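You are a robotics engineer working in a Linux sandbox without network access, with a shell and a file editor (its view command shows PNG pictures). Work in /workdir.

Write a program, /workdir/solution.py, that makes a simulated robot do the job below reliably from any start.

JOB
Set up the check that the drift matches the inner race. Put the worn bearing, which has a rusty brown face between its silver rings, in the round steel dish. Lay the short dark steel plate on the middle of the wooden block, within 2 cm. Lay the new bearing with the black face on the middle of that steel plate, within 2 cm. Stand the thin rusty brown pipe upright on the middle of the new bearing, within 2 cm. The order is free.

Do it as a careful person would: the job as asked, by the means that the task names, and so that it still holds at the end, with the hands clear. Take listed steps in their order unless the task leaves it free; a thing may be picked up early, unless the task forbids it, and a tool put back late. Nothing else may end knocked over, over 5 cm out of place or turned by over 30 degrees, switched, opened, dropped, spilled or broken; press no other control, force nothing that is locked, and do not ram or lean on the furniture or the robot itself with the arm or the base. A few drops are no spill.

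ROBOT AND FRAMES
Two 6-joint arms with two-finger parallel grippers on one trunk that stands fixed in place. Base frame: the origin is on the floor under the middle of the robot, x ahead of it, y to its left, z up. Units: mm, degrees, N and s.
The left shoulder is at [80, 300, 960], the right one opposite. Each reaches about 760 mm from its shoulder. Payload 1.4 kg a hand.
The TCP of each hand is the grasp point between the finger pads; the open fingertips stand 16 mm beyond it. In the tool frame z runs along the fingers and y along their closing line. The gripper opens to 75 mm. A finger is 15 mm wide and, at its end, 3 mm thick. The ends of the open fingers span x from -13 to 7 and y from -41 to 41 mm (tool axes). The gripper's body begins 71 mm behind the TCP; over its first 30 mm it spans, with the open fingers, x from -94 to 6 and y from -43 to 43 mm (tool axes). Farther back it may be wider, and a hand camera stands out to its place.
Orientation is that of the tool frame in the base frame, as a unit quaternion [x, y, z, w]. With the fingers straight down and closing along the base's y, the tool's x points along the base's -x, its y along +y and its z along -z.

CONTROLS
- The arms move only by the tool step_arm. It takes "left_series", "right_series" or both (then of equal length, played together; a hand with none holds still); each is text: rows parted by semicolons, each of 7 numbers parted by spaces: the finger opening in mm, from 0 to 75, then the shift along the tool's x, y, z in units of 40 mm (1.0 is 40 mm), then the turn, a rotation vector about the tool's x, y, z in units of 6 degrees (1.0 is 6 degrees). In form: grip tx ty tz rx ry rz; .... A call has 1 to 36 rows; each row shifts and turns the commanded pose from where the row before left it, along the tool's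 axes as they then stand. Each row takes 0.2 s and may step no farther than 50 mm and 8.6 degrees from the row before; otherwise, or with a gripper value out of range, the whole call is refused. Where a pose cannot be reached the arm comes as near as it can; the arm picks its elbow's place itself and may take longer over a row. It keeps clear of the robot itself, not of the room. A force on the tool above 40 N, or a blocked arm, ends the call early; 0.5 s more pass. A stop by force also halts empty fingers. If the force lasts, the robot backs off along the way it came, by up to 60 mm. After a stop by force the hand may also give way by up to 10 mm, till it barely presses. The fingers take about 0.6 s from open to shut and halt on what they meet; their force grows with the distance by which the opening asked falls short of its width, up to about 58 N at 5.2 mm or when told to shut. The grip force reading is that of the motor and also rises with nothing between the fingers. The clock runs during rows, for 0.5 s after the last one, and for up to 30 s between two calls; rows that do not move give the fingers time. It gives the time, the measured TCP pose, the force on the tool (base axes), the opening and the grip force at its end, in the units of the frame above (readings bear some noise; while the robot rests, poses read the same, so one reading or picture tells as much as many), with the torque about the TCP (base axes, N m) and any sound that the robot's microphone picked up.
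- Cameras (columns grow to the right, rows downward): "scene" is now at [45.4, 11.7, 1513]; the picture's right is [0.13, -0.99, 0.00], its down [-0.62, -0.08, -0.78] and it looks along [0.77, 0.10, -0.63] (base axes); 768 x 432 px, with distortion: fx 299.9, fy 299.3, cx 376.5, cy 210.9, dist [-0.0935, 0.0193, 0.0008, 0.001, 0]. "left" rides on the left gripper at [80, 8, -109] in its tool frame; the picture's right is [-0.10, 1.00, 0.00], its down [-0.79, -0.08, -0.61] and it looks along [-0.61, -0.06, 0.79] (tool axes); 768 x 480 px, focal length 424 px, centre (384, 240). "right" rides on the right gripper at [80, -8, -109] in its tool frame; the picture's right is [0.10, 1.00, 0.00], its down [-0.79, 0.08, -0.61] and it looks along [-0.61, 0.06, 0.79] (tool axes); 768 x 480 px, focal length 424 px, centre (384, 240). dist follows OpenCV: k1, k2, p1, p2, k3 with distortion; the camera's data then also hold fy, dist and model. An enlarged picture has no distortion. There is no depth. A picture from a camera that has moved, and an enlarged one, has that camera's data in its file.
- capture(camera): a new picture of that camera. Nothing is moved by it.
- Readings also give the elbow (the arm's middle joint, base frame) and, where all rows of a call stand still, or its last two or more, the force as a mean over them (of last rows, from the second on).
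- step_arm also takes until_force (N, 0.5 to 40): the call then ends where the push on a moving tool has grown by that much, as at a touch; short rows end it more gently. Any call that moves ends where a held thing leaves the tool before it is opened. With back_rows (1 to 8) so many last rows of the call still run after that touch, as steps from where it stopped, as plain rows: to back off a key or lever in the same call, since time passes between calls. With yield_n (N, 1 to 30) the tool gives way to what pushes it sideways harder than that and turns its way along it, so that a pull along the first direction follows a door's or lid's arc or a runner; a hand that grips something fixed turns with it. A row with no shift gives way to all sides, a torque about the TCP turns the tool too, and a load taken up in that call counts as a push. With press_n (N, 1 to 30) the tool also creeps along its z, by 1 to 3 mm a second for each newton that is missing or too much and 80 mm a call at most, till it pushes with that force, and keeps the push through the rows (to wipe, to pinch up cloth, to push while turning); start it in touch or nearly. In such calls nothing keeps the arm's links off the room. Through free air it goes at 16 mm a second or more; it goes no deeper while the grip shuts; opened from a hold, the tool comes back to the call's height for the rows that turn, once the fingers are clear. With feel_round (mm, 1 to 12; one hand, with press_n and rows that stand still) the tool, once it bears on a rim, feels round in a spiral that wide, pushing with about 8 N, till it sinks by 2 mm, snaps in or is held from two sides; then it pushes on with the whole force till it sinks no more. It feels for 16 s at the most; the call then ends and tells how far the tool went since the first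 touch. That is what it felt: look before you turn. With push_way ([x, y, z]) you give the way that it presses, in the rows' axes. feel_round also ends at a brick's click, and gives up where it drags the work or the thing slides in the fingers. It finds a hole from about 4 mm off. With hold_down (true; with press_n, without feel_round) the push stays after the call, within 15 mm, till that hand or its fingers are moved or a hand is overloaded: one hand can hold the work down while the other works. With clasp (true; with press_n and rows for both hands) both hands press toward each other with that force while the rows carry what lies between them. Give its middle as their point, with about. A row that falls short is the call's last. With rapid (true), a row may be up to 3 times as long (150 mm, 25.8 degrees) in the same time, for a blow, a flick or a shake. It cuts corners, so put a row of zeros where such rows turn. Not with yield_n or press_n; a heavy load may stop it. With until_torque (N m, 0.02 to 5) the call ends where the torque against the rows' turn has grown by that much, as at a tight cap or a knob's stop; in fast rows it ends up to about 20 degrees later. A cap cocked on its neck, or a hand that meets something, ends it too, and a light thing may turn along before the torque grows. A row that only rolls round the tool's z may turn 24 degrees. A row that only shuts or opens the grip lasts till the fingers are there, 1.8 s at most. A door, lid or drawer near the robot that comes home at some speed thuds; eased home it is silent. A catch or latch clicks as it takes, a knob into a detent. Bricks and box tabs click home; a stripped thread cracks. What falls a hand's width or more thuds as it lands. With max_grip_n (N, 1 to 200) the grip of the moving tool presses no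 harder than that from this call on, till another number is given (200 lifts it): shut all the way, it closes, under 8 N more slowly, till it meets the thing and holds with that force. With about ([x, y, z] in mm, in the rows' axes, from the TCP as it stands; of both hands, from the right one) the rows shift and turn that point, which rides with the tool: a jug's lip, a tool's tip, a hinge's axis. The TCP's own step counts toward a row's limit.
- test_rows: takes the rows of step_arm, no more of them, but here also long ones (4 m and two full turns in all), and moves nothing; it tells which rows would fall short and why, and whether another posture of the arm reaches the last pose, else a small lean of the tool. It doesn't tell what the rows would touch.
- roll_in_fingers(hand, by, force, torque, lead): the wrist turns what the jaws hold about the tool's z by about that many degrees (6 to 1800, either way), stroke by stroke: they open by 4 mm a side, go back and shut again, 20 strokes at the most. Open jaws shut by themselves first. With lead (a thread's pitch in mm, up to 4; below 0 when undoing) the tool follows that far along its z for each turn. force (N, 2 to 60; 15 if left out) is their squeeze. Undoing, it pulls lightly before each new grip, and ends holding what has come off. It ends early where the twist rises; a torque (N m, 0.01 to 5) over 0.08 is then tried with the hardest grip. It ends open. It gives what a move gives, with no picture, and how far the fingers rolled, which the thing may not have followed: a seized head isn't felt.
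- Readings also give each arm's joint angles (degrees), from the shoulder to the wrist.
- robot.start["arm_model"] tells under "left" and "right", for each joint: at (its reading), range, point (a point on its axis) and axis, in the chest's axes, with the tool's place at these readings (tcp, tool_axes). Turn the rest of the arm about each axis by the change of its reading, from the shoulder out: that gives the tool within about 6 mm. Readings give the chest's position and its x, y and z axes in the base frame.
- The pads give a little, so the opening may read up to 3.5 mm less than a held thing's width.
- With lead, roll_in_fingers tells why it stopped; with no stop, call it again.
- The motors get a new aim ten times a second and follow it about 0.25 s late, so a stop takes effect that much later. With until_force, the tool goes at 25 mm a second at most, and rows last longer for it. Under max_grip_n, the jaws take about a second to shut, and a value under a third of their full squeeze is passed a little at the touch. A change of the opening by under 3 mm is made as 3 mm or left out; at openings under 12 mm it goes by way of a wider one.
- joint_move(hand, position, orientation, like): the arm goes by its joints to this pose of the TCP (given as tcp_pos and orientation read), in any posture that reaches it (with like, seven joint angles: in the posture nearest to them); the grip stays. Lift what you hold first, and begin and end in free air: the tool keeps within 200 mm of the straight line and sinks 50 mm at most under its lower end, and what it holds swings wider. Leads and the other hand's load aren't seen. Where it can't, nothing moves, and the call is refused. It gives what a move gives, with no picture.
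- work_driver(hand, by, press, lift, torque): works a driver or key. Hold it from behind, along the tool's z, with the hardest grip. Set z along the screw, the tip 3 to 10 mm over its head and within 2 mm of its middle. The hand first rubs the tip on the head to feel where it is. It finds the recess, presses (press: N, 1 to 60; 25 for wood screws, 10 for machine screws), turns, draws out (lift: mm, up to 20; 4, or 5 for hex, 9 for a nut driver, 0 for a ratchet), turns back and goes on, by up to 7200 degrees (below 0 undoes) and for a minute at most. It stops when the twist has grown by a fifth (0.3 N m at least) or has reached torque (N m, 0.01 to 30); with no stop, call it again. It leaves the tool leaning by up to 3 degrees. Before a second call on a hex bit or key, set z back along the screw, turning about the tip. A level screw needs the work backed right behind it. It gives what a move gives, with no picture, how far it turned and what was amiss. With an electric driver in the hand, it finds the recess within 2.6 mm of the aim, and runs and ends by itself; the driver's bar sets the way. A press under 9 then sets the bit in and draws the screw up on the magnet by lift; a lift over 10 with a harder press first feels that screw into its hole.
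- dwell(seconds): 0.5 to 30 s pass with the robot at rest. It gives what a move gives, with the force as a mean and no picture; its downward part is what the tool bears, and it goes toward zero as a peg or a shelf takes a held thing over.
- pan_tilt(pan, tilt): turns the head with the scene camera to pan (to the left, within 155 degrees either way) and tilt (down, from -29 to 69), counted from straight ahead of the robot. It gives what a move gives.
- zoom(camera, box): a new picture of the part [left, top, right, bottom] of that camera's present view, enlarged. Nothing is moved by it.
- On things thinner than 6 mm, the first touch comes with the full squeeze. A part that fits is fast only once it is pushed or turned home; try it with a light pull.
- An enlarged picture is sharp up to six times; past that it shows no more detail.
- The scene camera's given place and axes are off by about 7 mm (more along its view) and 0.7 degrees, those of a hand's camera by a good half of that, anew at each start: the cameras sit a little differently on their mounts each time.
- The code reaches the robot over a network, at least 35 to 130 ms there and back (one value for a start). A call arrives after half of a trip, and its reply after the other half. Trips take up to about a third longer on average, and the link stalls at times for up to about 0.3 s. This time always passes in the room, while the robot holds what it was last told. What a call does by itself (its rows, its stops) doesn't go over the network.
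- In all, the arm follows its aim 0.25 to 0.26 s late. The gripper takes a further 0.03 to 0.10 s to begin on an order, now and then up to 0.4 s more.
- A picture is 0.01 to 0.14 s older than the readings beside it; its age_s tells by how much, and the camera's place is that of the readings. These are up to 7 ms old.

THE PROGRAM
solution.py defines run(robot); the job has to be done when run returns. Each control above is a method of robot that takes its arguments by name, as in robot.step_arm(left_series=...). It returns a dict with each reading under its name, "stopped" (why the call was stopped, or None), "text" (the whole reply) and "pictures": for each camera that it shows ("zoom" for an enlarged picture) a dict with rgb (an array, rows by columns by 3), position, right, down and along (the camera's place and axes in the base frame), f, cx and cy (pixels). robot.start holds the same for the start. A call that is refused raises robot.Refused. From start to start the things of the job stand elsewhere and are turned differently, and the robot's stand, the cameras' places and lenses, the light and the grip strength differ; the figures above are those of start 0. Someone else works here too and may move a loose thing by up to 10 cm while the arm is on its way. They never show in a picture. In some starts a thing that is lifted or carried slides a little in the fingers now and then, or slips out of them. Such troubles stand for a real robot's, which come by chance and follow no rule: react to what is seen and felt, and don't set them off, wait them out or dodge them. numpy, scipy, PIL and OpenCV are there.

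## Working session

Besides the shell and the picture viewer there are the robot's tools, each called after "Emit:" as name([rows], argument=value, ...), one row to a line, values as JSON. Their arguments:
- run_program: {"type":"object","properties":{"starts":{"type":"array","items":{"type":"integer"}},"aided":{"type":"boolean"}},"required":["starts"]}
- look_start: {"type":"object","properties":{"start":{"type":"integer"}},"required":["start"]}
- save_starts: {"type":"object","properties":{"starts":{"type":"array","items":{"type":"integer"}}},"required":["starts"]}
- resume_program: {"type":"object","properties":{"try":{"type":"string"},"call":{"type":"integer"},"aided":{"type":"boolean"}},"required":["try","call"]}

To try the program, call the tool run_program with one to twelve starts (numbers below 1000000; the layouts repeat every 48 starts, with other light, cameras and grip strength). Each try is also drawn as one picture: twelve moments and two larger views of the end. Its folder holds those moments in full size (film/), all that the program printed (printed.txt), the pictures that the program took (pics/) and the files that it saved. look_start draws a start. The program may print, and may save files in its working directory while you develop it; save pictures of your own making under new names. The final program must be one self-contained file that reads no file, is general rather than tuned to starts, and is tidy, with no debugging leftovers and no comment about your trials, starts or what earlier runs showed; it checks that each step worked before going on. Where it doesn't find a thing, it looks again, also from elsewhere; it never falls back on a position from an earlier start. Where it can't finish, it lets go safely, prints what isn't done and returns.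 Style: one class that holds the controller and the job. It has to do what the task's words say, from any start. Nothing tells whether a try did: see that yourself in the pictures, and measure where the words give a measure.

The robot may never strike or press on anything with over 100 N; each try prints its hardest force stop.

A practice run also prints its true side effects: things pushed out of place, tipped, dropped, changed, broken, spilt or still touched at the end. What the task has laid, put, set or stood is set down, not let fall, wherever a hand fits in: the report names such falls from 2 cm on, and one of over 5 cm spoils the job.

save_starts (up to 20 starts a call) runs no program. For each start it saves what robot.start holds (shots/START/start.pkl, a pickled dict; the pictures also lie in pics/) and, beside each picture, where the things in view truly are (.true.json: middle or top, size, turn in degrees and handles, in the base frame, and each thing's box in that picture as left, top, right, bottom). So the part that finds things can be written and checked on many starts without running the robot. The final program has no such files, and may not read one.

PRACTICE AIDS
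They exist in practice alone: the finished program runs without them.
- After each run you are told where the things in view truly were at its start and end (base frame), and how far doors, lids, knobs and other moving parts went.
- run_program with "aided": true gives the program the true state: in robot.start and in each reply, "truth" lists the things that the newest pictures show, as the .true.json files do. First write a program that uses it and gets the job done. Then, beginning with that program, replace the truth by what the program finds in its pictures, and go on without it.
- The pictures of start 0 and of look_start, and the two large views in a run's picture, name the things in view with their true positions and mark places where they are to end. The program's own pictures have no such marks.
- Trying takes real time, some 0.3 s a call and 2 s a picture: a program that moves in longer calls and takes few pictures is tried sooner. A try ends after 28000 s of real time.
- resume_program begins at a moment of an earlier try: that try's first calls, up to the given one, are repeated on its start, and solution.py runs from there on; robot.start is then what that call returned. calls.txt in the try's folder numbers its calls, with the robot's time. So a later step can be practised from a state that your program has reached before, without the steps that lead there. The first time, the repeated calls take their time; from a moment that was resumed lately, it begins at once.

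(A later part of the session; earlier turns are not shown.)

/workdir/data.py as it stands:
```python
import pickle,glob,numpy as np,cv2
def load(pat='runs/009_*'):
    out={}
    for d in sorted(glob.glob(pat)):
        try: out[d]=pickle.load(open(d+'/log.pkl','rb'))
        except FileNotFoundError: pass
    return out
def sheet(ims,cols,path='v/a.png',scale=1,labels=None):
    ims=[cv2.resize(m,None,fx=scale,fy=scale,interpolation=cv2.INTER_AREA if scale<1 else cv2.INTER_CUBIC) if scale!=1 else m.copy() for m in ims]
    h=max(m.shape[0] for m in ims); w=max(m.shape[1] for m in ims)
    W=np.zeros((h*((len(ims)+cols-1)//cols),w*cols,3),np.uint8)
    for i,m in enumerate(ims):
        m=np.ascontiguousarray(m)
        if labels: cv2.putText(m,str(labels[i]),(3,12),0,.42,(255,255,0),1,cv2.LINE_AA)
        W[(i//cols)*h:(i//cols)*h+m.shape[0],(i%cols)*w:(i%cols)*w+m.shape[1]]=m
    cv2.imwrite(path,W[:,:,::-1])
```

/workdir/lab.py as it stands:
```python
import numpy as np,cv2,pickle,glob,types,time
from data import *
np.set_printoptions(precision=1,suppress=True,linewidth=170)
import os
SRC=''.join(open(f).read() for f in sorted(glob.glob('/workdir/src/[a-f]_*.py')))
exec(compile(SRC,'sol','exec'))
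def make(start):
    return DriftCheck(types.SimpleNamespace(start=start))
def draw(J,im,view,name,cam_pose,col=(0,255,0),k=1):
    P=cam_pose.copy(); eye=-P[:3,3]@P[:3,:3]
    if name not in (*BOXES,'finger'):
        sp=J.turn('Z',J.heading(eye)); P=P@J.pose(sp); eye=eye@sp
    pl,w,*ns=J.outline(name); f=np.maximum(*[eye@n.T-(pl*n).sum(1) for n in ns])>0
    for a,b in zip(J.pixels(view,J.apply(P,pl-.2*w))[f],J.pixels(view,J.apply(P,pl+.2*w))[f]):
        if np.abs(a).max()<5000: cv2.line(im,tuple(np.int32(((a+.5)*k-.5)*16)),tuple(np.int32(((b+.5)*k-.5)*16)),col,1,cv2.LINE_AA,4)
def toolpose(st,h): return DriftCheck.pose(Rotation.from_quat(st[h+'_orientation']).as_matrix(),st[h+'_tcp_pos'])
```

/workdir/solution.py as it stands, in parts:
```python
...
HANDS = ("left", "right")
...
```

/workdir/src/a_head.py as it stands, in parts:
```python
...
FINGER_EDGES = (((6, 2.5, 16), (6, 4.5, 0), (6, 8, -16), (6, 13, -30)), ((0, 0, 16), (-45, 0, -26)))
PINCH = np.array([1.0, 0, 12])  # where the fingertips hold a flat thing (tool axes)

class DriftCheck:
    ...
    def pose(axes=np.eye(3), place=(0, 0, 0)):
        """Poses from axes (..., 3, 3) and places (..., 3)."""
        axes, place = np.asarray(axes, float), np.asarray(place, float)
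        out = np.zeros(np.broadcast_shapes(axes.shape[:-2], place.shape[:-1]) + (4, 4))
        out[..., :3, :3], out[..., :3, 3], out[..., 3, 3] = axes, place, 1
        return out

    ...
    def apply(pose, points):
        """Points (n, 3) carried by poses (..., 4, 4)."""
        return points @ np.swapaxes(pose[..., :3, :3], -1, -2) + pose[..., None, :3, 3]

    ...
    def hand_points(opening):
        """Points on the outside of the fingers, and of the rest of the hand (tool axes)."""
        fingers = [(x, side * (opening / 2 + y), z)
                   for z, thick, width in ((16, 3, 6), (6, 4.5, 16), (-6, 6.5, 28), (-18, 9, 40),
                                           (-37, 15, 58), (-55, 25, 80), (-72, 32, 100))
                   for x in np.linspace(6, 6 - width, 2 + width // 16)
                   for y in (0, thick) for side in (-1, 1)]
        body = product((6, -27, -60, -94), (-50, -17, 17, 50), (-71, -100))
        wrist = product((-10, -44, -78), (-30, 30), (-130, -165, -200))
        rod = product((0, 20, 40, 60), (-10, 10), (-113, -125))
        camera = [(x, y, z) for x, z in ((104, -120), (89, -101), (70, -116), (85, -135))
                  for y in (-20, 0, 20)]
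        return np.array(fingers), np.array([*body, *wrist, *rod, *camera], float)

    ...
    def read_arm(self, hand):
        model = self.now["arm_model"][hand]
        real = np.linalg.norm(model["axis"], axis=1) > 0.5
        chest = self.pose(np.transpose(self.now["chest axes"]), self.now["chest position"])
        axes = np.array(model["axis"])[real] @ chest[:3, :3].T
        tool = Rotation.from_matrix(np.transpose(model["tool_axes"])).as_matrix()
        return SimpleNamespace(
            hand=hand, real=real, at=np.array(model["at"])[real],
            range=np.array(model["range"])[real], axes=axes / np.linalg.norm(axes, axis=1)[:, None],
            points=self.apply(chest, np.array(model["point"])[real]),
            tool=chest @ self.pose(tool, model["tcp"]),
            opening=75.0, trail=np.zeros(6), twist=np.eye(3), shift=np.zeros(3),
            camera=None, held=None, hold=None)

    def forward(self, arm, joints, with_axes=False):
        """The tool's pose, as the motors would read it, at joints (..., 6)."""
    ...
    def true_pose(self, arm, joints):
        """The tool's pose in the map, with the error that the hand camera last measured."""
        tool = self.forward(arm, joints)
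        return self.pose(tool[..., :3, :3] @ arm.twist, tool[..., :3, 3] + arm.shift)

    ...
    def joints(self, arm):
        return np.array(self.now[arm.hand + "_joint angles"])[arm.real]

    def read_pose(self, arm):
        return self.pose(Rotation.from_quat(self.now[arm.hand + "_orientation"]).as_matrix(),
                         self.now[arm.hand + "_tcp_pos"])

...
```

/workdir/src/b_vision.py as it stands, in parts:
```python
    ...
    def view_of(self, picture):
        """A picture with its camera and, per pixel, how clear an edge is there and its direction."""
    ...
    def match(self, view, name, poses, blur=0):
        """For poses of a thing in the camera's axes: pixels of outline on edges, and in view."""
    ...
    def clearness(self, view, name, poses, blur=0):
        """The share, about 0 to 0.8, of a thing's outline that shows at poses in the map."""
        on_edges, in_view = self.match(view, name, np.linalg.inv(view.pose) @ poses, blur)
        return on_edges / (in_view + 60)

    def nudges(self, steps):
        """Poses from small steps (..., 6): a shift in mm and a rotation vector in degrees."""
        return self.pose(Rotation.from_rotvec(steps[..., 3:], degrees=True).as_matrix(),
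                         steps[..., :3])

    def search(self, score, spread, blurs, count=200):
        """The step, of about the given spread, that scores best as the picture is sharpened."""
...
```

View /workdir/v/a.png

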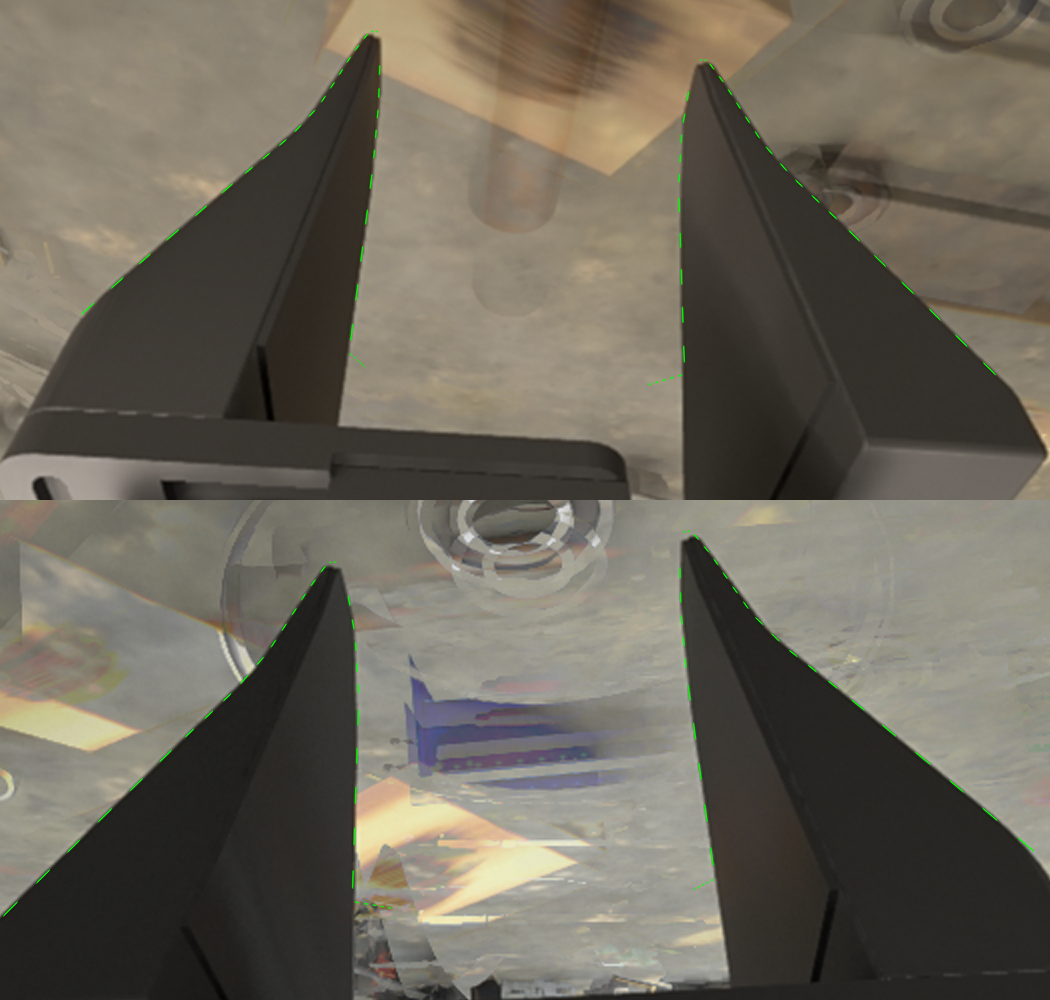

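```bash
cd /workdir && python3 - <<'E'
import re
s=open('/workdir/src/a_head.py').read()
s=re.sub(r"FINGER_EDGES = .*\n","""FINGER_EDGES = (((6, 0, 16), (6, 1.5, 16), (6, 3.2, 8), (6, 5.6, -8), (6, 8, -16), (6, 12.2, -26),
                 (6, 18.1, -40), (6, 22.9, -52)),
                ((0, 0, 17), (-8, 0, 15.2), (-16, 0, 8), (-30, 0, -19)))
""",s)
s=s.replace("PINCH = np.array([1.0, 0, 12])","PINCH = np.array([0.0, 0, 11])")
s=s.replace("((16, 3, 6), (6, 4.5, 16), (-6, 6.5, 28), (-18, 9, 40),","((16, 3, 15), (6, 4, 23), (-6, 5.5, 30), (-18, 9, 40),")
s=s.replace("(-37, 15, 58), (-55, 25, 80)","(-37, 17, 58), (-55, 25, 80)")
s=s.replace("""        tool = Rotation.from_matrix(np.transpose(model["tool_axes"])).as_matrix()
""","""        tool = Rotation.from_matrix(np.transpose(model["tool_axes"])).as_matrix()
        camera = self.view_of(self.now["pictures"][hand]).pose
""")
s=s.replace("camera=None, held=None, hold=None)","mount=np.linalg.inv(self.read_pose(hand)) @ camera, mount_errors=[], held=None, hold=None)")
s=s.replace("""    def read_pose(self, arm):
        return self.pose(Rotation.from_quat(self.now[arm.hand + "_orientation"]).as_matrix(),
                         self.now[arm.hand + "_tcp_pos"])""","""    def read_pose(self, hand):
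        return self.pose(Rotation.from_quat(self.now[hand + "_orientation"]).as_matrix(),
                         self.now[hand + "_tcp_pos"])""")
open('/workdir/src/a_head.py','w').write(s)
E
cat > src/c_hand.py <<'E'

    # ---------------------------------------------------------------- the hand cameras

    def hand_view(self, arm):
        """A picture from the hand, placed by its own fingers, which are then masked out."""
        self.now = self.robot.capture(camera=arm.hand)
        view = self.view_of(self.now["pictures"][arm.hand])
        gap = self.now[arm.hand + "_finger_gap"]
        if not arm.held and len(arm.mount_errors) < 5:
            fingers = [self.pose(np.diag([1, side, 1]), (0, side * gap / 2, 0)) for side in (-1, 1)]

            def score(steps, blur):
                tool = np.linalg.inv(self.pose(place=steps) @ arm.mount)
                on_edges, in_view = np.sum([self.match(view, "finger", tool @ finger, blur)
                                            for finger in fingers], 0)
                return on_edges / in_view

            arm.mount_errors.append(self.search(score, (4, 4, 4), (8, 4, 2, 1, 0)))
        view.mount = self.pose(place=np.median(arm.mount_errors, 0)) @ arm.mount
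        view.pose = self.true_pose(arm, self.joints(arm)) @ view.mount
        fingers = self.hand_points(gap)[0]
        for side in (-1, 1):
            self.mask(view, fingers[side * fingers[:, 1] > 0])
        self.mask(view, np.array(list(product((12, -94), (-75, 75), (-58, -72)))))
        return view

    def mask(self, view, points):
        """Leave out the part of a hand's picture that points in the tool's axes cover."""
        pixels = self.pixels(view, self.apply(np.linalg.inv(view.mount), points))
        corners = cv2.convexHull(np.clip(pixels, -5000, 5000).astype(np.int32))
        cv2.fillConvexPoly(view.seen, corners, 0)
        cv2.polylines(view.seen, [corners], True, 0, 5)
        view.blurred.clear()

    def locate(self, arm, view, target, doubt):
        """Correct the hand's place in the map from its picture; return how clear the target is."""
        names = [name for name in self.things.keys() - {arm.held}
                 if np.linalg.norm(self.things[name][:3, 3] - view.pose[:3, 3]) < 330]
        pivot = self.pose(place=self.things[target][:3, 3])

        def cameras(steps):
            return pivot @ self.nudges(steps) @ np.linalg.inv(pivot) @ view.pose

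        def score(steps, blur):
            into_camera, total = np.linalg.inv(cameras(steps)), 0
            for name in names:
                on_edges, in_view = self.match(view, name, into_camera @ self.things[name], blur)
                total = total + (1 if name == target else 0.4) * on_edges / (in_view + 150)
            return total

        spread = doubt * np.array([12, 12, 8, 2.5, 2.5, 2.5])
        blurs = (8, 5, 3, 2, 1, 0, 0) if doubt > 0.5 else (4, 2, 1, 0, 0)
        steps = np.array([self.search(score, spread, blurs) for _ in range(3)])
        self.dbg = (steps, score(steps, 0))
        view.pose = cameras(steps)[np.argmax(score(steps, 0))]
        tool, read = view.pose @ np.linalg.inv(view.mount), self.forward(arm, self.joints(arm))
        arm.twist, arm.shift = read[:3, :3].T @ tool[:3, :3], tool[:3, 3] - read[:3, 3]
        return self.clearness(view, target, self.things[target][None])[0]
E
cat > loc.py <<'E'
from lab import *
D=load(); ims=[]; R=[]
pics=pickle.load(open('shots/0/start.pkl','rb'))
for d,(log,T,st) in D.items():
    s0=pickle.load(open('shots/%s/start.pkl'%d.split('start')[1],'rb'))
    J=make(s0); J.things=T
    for l in log:
        if l['tag'][:3] not in('far','nea'): continue
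        a=J.arms[l['cam']]; n=l['tag'].split('_')[1]
        J.robot.capture=lambda camera: {**l['st'],'pictures':{camera:l['pic']}}
        far=l['tag'][0]=='f'
        if far: a.twist=np.eye(3); a.shift=np.zeros(3)
        t=time.time(); v=J.hand_view(a); c=J.locate(a,v,n,1 if far else .4)
        rv=Rotation.from_matrix(a.twist).as_rotvec(degrees=True)
        print(d[-7:],l['cam'][0],'%-10s'%l['tag'],'c %.2f'%c,'tw',rv,'sh',a.shift,'q',J.joints(a).round().astype(int),'sc',J.dbg[1]*100,'sd',J.dbg[0].std(0)[[2,3,4]],'%.1f'%(time.time()-t))
        R.append((d,l['cam'],l['tag'],J.joints(a),a.twist,a.shift))
        im=(l['pic']['rgb']*(.6+.4*v.seen[...,None])).astype(np.uint8)
        for m in T: draw(J,im,v,m,np.linalg.inv(v.pose)@T[m])
        ims.append(im[:380,80:720])
pickle.dump(R,open('loc.pkl','wb'))
sheet(ims[:9],3)
E
time python3 loc.py
```

```text
start18 r far_pipe   c 0.51 tw [ 2.1  1.2 -1.1] sh [-2.2 -3.8  3.9] q [ 13  11 102  59  92   8] sc [67.8 67.6 67.8] sd [0.3 0.1 0. ] 0.3
start18 r near_pipe  c 0.46 tw [ 2.5  2.  -1. ] sh [-4.  -2.1  4. ] q [11 20 94 55 91  6] sc [82.9 82.9 82.9] sd [0.  0.  0.1] 0.3
start18 l far_plate  c 0.66 tw [-0.1 -0.8  3.4] sh [1.4 3.9 2.3] q [ 36  28  88  28  59 -34] sc [100.5 100.5 100.5] sd [0. 0. 0.] 0.7
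start18 l near_plate c 0.61 tw [ 0.2 -0.8  3.3] sh [1.4 4.  1.1] q [ 39  36  80  28  62 -31] sc [94.4 94.4 94.4] sd [0. 0. 0.] 0.5
start18 r far_block  c 0.58 tw [ 2.1  2.1 -0.8] sh [-2.  -4.9  2.2] q [25 36 58 69 90  0] sc [88.6 88.6 88.6] sd [0. 0. 0.] 0.5
start18 r near_block c 0.61 tw [ 1.9  1.9 -0.8] sh [-1.4 -5.4  1.7] q [26 48 42 73 90  0] sc [98.7 98.6 98.7] sd [0. 0. 0.] 0.5
start18 l far_new    c 0.73 tw [ 0.3 -0.6  2.7] sh [-2.2  1.5  3. ] q [34 29 77 58 91  0] sc [108.9 108.8 108.8] sd [0. 0. 0.] 0.6
start18 l near_new   c 0.73 tw [ 0.5 -0.2  2.8] sh [-1.4  1.7  2.4] q [34 40 64 61 90  0] sc [123.7 123.7 123.6] sd [0. 0. 0.] 0.4
start18 l far_worn   c 0.74 tw [ 0.6 -0.6  3. ] sh [-3.   0.8  2.6] q [26 40 59 55 89  0] sc [127.5 127.5 127.4] sd [0. 0. 0.] 0.6
start18 l near_worn  c 0.72 tw [ 1.1 -0.2  2.9] sh [-1.7  1.9  1.4] q [26 54 42 60 90  0] sc [109.1 109.1 109.1] sd [0. 0. 0.] 0.4
start18 l far_dish   c 0.62 tw [ 0.3 -2.9  0.5] sh [-2.9 -2.7  3.4] q [ 3 19 91 54 90  0] sc [56.8 56.7 56.7] sd [0. 0. 0.] 0.3
_start2 r far_pipe   c 0.50 tw [-0.2 -1.   3.1] sh [-3.3  0.8  3.4] q [10 33 71 67 91  4] sc [89.4 89.5 89.5] sd [0.1 0.  0. ] 0.4
_start2 r near_pipe  c 0.41 tw [-0.2 -1.2  2.8] sh [-3.4  1.9  2.1] q [ 9 44 57 70 91  4] sc [80.3 80.3 80.4] sd [0.1 0.  0.1] 0.3
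_start2 r far_plate  c 0.60 tw [0.9 0.  2.3] sh [-4.9 -5.8  3. ] q [  6  31  79  55  50 -68] sc [80.4 80.3 80.4] sd [0. 0. 0.] 0.4
_start2 r near_plate c 0.60 tw [0.7 0.2 2.3] sh [-5.1 -6.8  3.7] q [ 11  34  80  50  51 -62] sc [75.6 75.7 75.7] sd [0. 0. 0.] 0.3
_start2 r far_block  c 0.63 tw [ 0.4 -0.9  3.3] sh [-5.9 -0.9  4.9] q [25 38 56 53 90  0] sc [96.1 96.1 96.1] sd [0. 0. 0.] 0.6
_start2 r near_block c 0.60 tw [ 0.3 -0.6  3.1] sh [-4.9  0.   2.6] q [25 53 35 60 91  0] sc [95. 95. 95.] sd [0. 0. 0.] 0.4
_start2 l far_new    c 0.70 tw [-0.7 -3.1 -0.4] sh [-3.8 -3.7  3.9] q [27 40 59 66 89  0] sc [112.7 112.5 112.7] sd [0.1 0.  0. ] 0.6
_start2 l near_new   c 0.70 tw [-0.6 -2.9 -0.5] sh [-4.1 -3.5  3.3] q [26 55 38 73 90  0] sc [115.9 115.9 115.9] sd [0. 0. 0.] 0.5
_start2 l far_worn   c 0.69 tw [-0.6 -2.9 -0. ] sh [-4.7 -3.9  7.5] q [22 40 62 46 89  0] sc [132.1 132.  132. ] sd [0. 0. 0.] 0.6
_start2 l near_worn  c 0.70 tw [-0.6 -2.8 -0.4] sh [-6.1 -3.2  6.9] q [22 54 42 54 90  0] sc [111.4 111.4 111.4] sd [0. 0. 0.] 0.5
_start2 l far_dish   c 0.55 tw [-0.1 -4.   0.3] sh [-2.1 -0.4  5.3] q [ 1 36 66 62 90  0] sc [75.7 76.6 75.9] sd [0.1 0.  0.2] 0.4
start26 r far_pipe   c 0.53 tw [-1.2 -1.9  2.1] sh [-3.7  0.7  4. ] q [10 32 71 67 91  4] sc [69.1 69.1 69.4] sd [0.6 0.2 0.2] 0.3
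start26 r near_pipe  c 0.48 tw [-1.2 -1.9  2.3] sh [-3.3 -0.4  4.1] q [ 9 44 57 69 91  4] sc [108.9 109.  108.9] sd [0. 0. 0.] 0.4
start26 r far_plate  c 0.60 tw [ 0.8 -1.6  0.8] sh [-4.  -6.5  5.8] q [  5  38  67  58  46 -68] sc [83.7 83.6 83.7] sd [0. 0. 0.] 0.5
start26 r near_plate c 0.58 tw [ 0.9 -1.6  0.8] sh [-3.4 -8.   5.1] q [ 10  41  69  50  48 -62] sc [85.5 85.6 85.5] sd [0. 0. 0.] 0.5
start26 r far_block  c 0.62 tw [-0.7 -1.3  2.1] sh [-5.8 -0.7  6.1] q [19 37 58 49 90  0] sc [97.8 97.9 97.8] sd [0. 0. 0.] 0.7
start26 r near_block c 0.60 tw [-0.8 -1.4  1.9] sh [-5.9 -1.   4.9] q [19 52 39 55 90  0] sc [96.5 96.4 96.5] sd [0. 0. 0.] 0.5
start26 l far_new    c 0.69 tw [-0.1  1.5 -3.1] sh [-2.7  7.8 -1.5] q [31 41 60 50 90  0] sc [133.1 133.1 133.1] sd [0. 0. 0.] 0.7
start26 l near_new   c 0.66 tw [-0.2  2.1 -3.1] sh [-2.8  8.4 -3.8] q [31 55 42 54 90  0] sc [120.  120.1 120. ] sd [0. 0. 0.] 0.5
start26 l far_worn   c 0.65 tw [ 0.1  1.8 -2.8] sh [-3.8  5.5 -5.5] q [27 43 63 32 90  0] sc [126.5 126.6 126.8] sd [0. 0. 0.] 0.6
start26 l near_worn  c 0.62 tw [ 0.1  1.9 -2.8] sh [-2.5  7.7 -4.8] q [27 57 43 41 90  0] sc [125.6 125.5 125.6] sd [0. 0. 0.] 0.6
start26 l far_dish   c 0.63 tw [ 0.7 -0.5 -1.3] sh [-3.5  2.8  0.4] q [ 8 39 60 61 90  0] sc [57.6 57.6 57.5] sd [0. 0. 0.] 0.2
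start30 r far_pipe   c 0.54 tw [ 3.8  3.1 -1.8] sh [-2.6 -4.4  0.9] q [ 12  10 102  58  92   8] sc [69.8 69.7 69.8] sd [0. 0. 0.] 0.3
start30 r near_pipe  c 0.52 tw [ 3.9  3.9 -1.7] sh [-3.1 -4.4  0.8] q [12 19 94 55 91  7] sc [69. 69. 69.] sd [0. 0. 0.] 0.3
start30 l far_plate  c 0.63 tw [ 0.9  1.9 -0.9] sh [ 0.9 10.5 -1.2] q [ 36  43  55  64  72 -41] sc [76.8 76.7 76.8] sd [0. 0. 0.] 0.6
start30 l near_plate c 0.66 tw [ 0.7  2.1 -1.1] sh [ 1.  11.  -2.4] q [ 39  53  42  66  73 -39] sc [77.9 77.9 77.9] sd [0. 0. 0.] 0.5
start30 r far_block  c 0.55 tw [ 3.3  3.7 -1.7] sh [-2.1 -6.3 -3.6] q [26 37 58 57 91  0] sc [105.5 105.7 105.6] sd [0. 0. 0.] 0.6
start30 r near_block c 0.58 tw [ 3.7  3.4 -1.6] sh [-4.6 -6.9 -6.4] q [27 50 40 62 90  0] sc [95.7 95.8 95.7] sd [0. 0. 0.] 0.5
start30 l far_new    c 0.74 tw [-0.9  2.  -0.6] sh [-2.7  5.3  1.6] q [25 28 78 58 90  0] sc [130.7 130.8 130.7] sd [0.2 0.1 0.1] 0.5
start30 l near_new   c 0.73 tw [-0.7  1.9 -0.4] sh [-2.3  5.1 -0.4] q [25 39 66 60 89  0] sc [147.3 147.5 147.5] sd [0.3 0.1 0. ] 0.4
start30 l far_worn   c 0.73 tw [-0.1  1.8 -0.2] sh [-2.6  3.8 -2.4] q [23 41 58 53 90  0] sc [138.5 138.5 138.5] sd [0. 0. 0.] 0.6
start30 l near_worn  c 0.72 tw [-0.6  2.2 -0.8] sh [-2.9  5.8 -3.3] q [23 56 39 60 90  0] sc [116.9 117.1 117. ] sd [0. 0. 0.] 0.4
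start30 l far_dish   c 0.60 tw [0.2 0.6 0.5] sh [-1.8  1.4  0.3] q [ 8 28 78 58 90  0] sc [97.5 97.6 97.3] sd [0.4 0.1 0.1] 0.3
start39 r far_pipe   c 0.55 tw [-2.  -0.1  1.5] sh [-2.7 -2.9  1.6] q [ 2 40 59 68 89 -3] sc [85.4 85.4 85.4] sd [0.1 0.  0.1] 0.4
start39 r near_pipe  c 0.51 tw [-2.  -0.3  1.4] sh [-2.9 -3.1  0.8] q [ 3 54 37 75 90 -2] sc [81.7 81.7 81.7] sd [0. 0. 0.] 0.3
start39 r far_plate  c 0.65 tw [-0.7 -1.9  1.1] sh [-0.2 -7.9  1.1] q [ 12  48  46  76  66 -66] sc [80.3 79.8 80.3] sd [0.  0.1 0. ] 0.6
start39 r near_plate c 0.69 tw [-0.8 -1.7  1.3] sh [-0.9 -7.6  2.2] q [ 16  54  38  76  67 -62] sc [110.4 110.4 110.5] sd [0. 0. 0.] 0.5
start39 r far_block  c 0.68 tw [-1.5  0.6  1. ] sh [-5.1 -1.7 -0.3] q [13 39 62 37 91  0] sc [108.3 108.3 108.2] sd [0. 0. 0.] 0.6
start39 r near_block c 0.69 tw [-1.1  0.6  1.1] sh [-3.8 -3.2  0.8] q [13 52 42 45 89  0] sc [103.9 103.8 103.8] sd [0. 0. 0.] 0.4
start39 r far_new    c 0.69 tw [-1.4  1.1  1.1] sh [-3.9 -6.  -2.2] q [26 43 60 44 97 11] sc [135.  134.9 134.9] sd [0. 0. 0.] 0.7
start39 r near_new   c 0.66 tw [-1.1  0.7  0.8] sh [-2.7 -5.  -1.3] q [25 57 38 52 96 10] sc [133.9 135.  133.5] sd [0.2 0.1 0.1] 0.5
start39 l far_dish   c 0.57 tw [ 0.9 -2.   1.3] sh [-2.1  1.3  3.7] q [21 42 61 36 89  0] sc [89.2 89.6 89. ] sd [0. 0. 0.] 0.4
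_start6 r far_pipe   c 0.53 tw [2.4 1.9 0.8] sh [-3.9 -3.9 -0.4] q [15 39 60 63 93  9] sc [66.8 66.9 66.9] sd [0. 0. 0.] 0.3
_start6 r near_pipe  c 0.47 tw [2.3 1.9 1.1] sh [-4.2 -4.9 -2.3] q [14 53 41 68 93  9] sc [61.7 61.7 61.7] sd [0. 0. 0.] 0.2
_start6 r far_plate  c 0.64 tw [-0.8  3.3  2.5] sh [ -1.4 -12.7  -4.9] q [ 22  52  43  66  61 -53] sc [73.6 73.6 73.7] sd [0.1 0.  0. ] 0.4
_start6 r near_plate c 0.67 tw [-0.5  3.9  2.1] sh [ -3.5 -12.   -5.6] q [ 25  60  30  68  63 -49] sc [79.6 79.6 79.5] sd [0. 0. 0.] 0.3
_start6 l far_block  c 0.68 tw [-0.2 -1.1 -2.9] sh [-8.2  0.8  5.3] q [21 41 60 33 90  0] sc [83.3 83.3 83.3] sd [0. 0. 0.] 0.6
_start6 l near_block c 0.68 tw [ 0.6 -0.7 -2.5] sh [-8.9 -1.1  4.2] q [20 56 38 42 90  0] sc [85. 85. 85.] sd [0. 0. 0.] 0.4
_start6 l far_new    c 0.70 tw [-0.4 -1.4 -2.6] sh [-5.4 -2.2  3.5] q [ 9 40 61 52 89  0] sc [125.7 125.7 125.6] sd [0. 0. 0.] 0.6
_start6 l near_new   c 0.69 tw [-0.2 -1.1 -2.7] sh [-6.2 -1.1  4.5] q [ 8 55 38 62 90  0] sc [120.5 120.4 120.5] sd [0. 0. 0.] 0.5
_start6 l far_worn   c 0.60 tw [-0.3 -0.7 -3.1] sh [-6.7 -0.8  3.7] q [ 9 43 65 28 90  0] sc [108.8 109.3 109.1] sd [0. 0. 0.] 0.6
_start6 l near_worn  c 0.59 tw [-0.5 -1.  -3.1] sh [-6.3 -0.6  3.7] q [ 9 56 46 36 90  0] sc [99.5 99.5 99.6] sd [0. 0. 0.] 0.4
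_start6 l far_dish   c 0.59 tw [ 0.  -1.3 -2.8] sh [-3.1 -1.4  5.4] q [-10  40  61  47  89   0] sc [95.  94.9 95. ] sd [0. 0. 0.] 0.4
real	0m31.316s
user	0m30.943s
sys	0m0.465s
```

View /workdir/v/a.png

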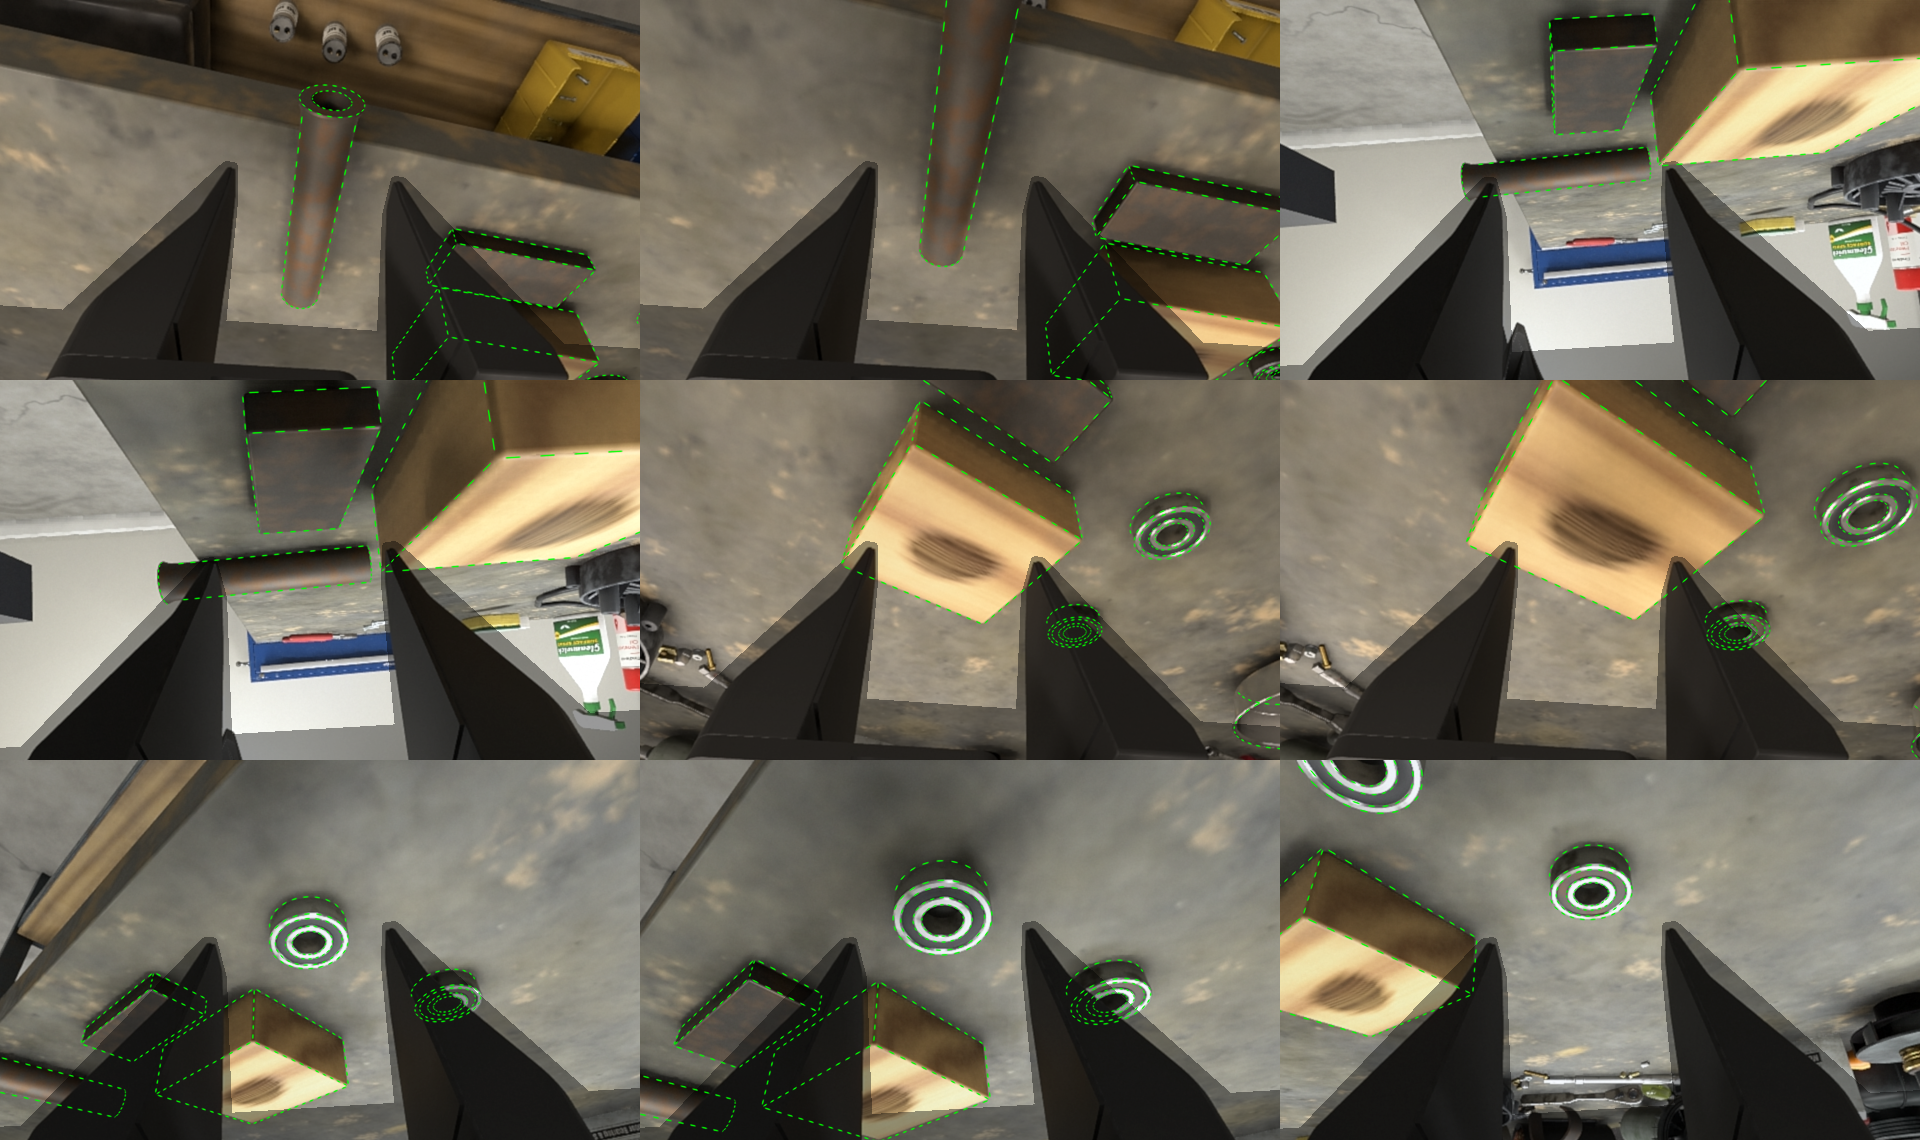

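```bash
cd /workdir && python3 - <<'E'
from lab import *
R=pickle.load(open('loc.pkl','rb')); J=make(pickle.load(open('shots/0/start.pkl','rb')))
A={}
for d,h,tag,q,tw,sh in R:
    P=J.forward(J.arms[h],q); A.setdefault((d[-7:],h),[]).append(np.r_[sh@P[:3,:3],Rotation.from_matrix(tw).as_rotvec(degrees=True)])
for k,v in A.items(): print(k,np.mean(v,0),np.std(v,0))
print(np.mean([np.mean(v,0) for v in A.values()],0))
# dish and pipe details
D=load(); ims=[]
for d,(log,T,st) in list(D.items())[:2]:
    for l in log:
        if l['tag'] in('z_pipe','z_bearings'):
            v=J.view_of(l['pic']); n='pipe' if 'pipe' in l['tag'] else 'worn'
            u=J.pixels(v,(np.linalg.inv(v.pose)@T[n])[:3,3]).astype(int)
            if n=='pipe': u=J.pixels(v,J.apply(np.linalg.inv(v.pose)@T[n],np.array([[0,0,55]])))[0].astype(int)
            ims.append(cv2.resize(cv2.getRectSubPix(l['pic']['rgb'],(160,160),(float(u[0]),float(u[1]))),None,fx=3,fy=3,interpolation=cv2.INTER_CUBIC))
sheet(ims,4)
E
```

```text
('start18', 'right') [ 2.8 -3.3 -3.7  2.1  1.8 -0.9] [0.5 1.  0.8 0.2 0.3 0.1]
('start18', 'left') [ 1.5  0.3 -3.4  0.4 -0.9  2.7] [0.3 1.6 0.6 0.3 0.8 0.9]
('_start2', 'right') [ 2.7  2.4 -5.5  0.3 -0.6  2.8] [0.3 1.  1.9 0.4 0.5 0.4]
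('_start2', 'left') [ 0.3 -4.2 -5.9 -0.5 -3.2 -0.2] [0.9 1.9 1.9 0.2 0.4 0.3]
('start26', 'right') [ 1.9  1.3 -7.3 -0.4 -1.6  1.7] [0.8 0.9 2.  0.9 0.2 0.6]
('start26', 'left') [ 6.6  4.4 -0.7  0.1  1.4 -2.6] [1.7 1.4 0.9 0.3 0.9 0.7]
('start30', 'right') [ 5.3 -4.3  0.1  3.7  3.5 -1.7] [2.6 0.2 1.6 0.2 0.3 0.1]
('start30', 'left') [ 5.8  3.  -1.3 -0.1  1.8 -0.5] [3.  1.  1.5 0.6 0.5 0.5]
('start39', 'right') [ 4.3 -2.4 -2.8 -1.3 -0.1  1.2] [1.5 1.5 1.5 0.5 1.  0.2]
('start39', 'left') [-0.6  0.4 -4.4  0.9 -2.   1.3] [0. 0. 0. 0. 0. 0.]
('_start6', 'right') [ 9.  -1.9 -1.4  0.9  2.8  1.6] [4.4 2.3 1.5 1.5 0.9 0.7]
('_start6', 'left') [ 2.2 -2.2 -7.2 -0.1 -1.  -2.8] [1.  1.  1.3 0.3 0.3 0.2]
[ 3.5 -0.5 -3.6  0.5  0.2  0.2]
```

View /workdir/v/a.png

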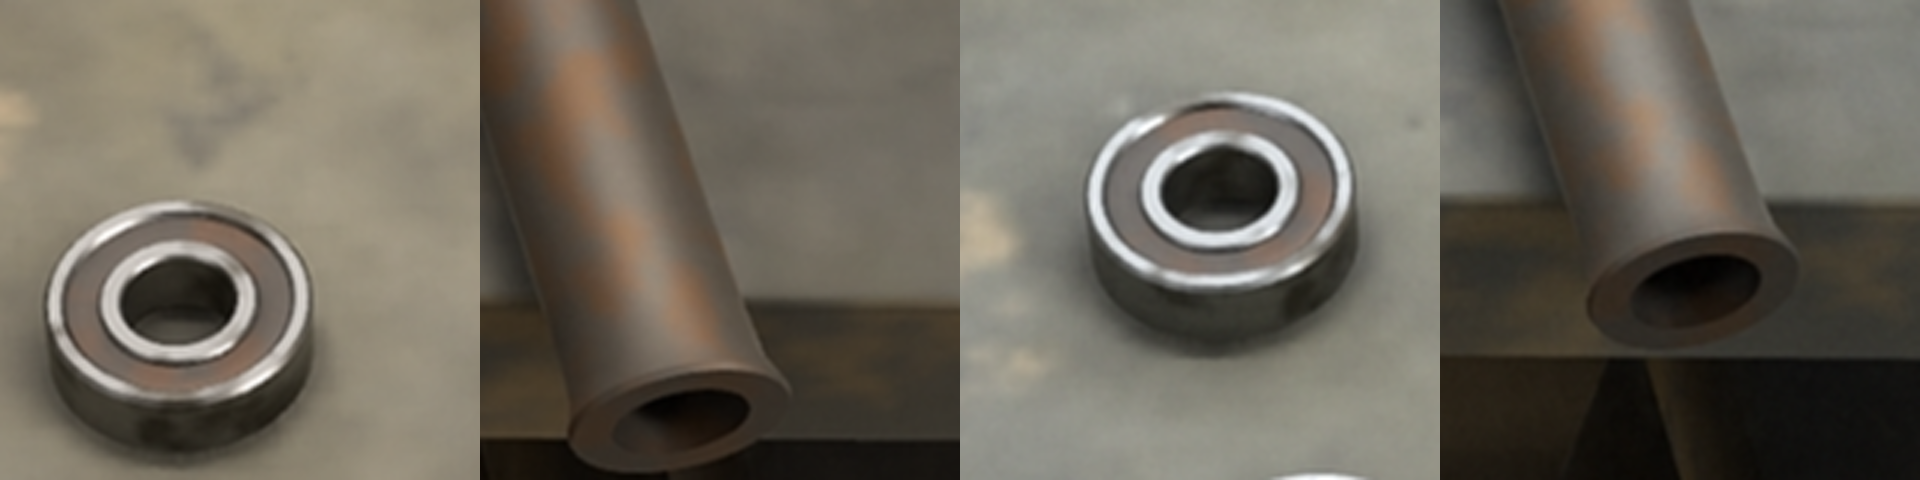

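```bash
cd /workdir && cat > fing3.py <<'E'
from lab import *
import lab
D=load(); 
def fit(J,v,M,g):
    def sc(st,b):
        P=np.linalg.inv(J.pose(place=st)@M); r=[J.match(v,'finger',P@J.pose(np.diag([1,s,1]),(0,s*g/2,0)),b) for s in(-1,1)]
        return (r[0][0]+r[1][0])/(r[0][1]+r[1][1])
    s=J.search(sc,[4,4,4],(8,4,2,1,0,0)); return s,sc(s[None],0)[0]
A=[]
for s in range(48):
    s0=pickle.load(open('shots/%d/start.pkl'%s,'rb')); J=make(s0)
    for h in HANDS:
        M=J.arms[h].mount; e,q=fit(J,J.view_of(s0['pictures'][h]),M,s0[h+'_finger_gap']); A.append(np.r_[e@M[:3,:3],q*100])
A=np.array(A); print(np.median(A,0),A.std(0),A[A[:,3]>55].mean(0),(A[:,3]>55).sum())
L=pickle.load(open('runs/006_start0/log.pkl','rb')); L=L[0] if isinstance(L,tuple) else L
J=make(pickle.load(open('shots/0/start.pkl','rb'))); M=J.arms['right'].mount
for l in L:
    if l['tag'] in('open','40','0'):
        e,q=fit(J,J.view_of(l['pic']),M,l['st']['right_finger_gap']); print(l['tag'],e@M[:3,:3],q,l['pic']['f'])
E
python3 fing3.py; python3 -c "
import pickle
for s in (0,1,2,3,6,18): print({h:round(pickle.load(open('/workdir/shots/%d/start.pkl'%s,'rb'))['pictures'][h]['f'],1) for h in ('left','right','scene')})"
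```

```text
[-0.   0.6  1.2 59.3] [2.6 2.6 4.7 6. ] [-0.5  0.8  1.7 61.5] 74
open [ 0.9 -1.1 -1.2] 0.740200185765721 424.2
40 [ 1.  -1.1 -0. ] 0.808397476670073 424.2
0 [ 0.8 -2.1 -0.3] 0.6469794823466287 424.2
{'left': 424.2, 'right': 424.2, 'scene': 299.9}
{'left': 424.2, 'right': 424.2, 'scene': 380.3}
{'left': 424.2, 'right': 424.2, 'scene': 323.5}
{'left': 424.2, 'right': 424.2, 'scene': 369.9}
{'left': 424.2, 'right': 424.2, 'scene': 310.7}
{'left': 424.2, 'right': 424.2, 'scene': 307.2}
```

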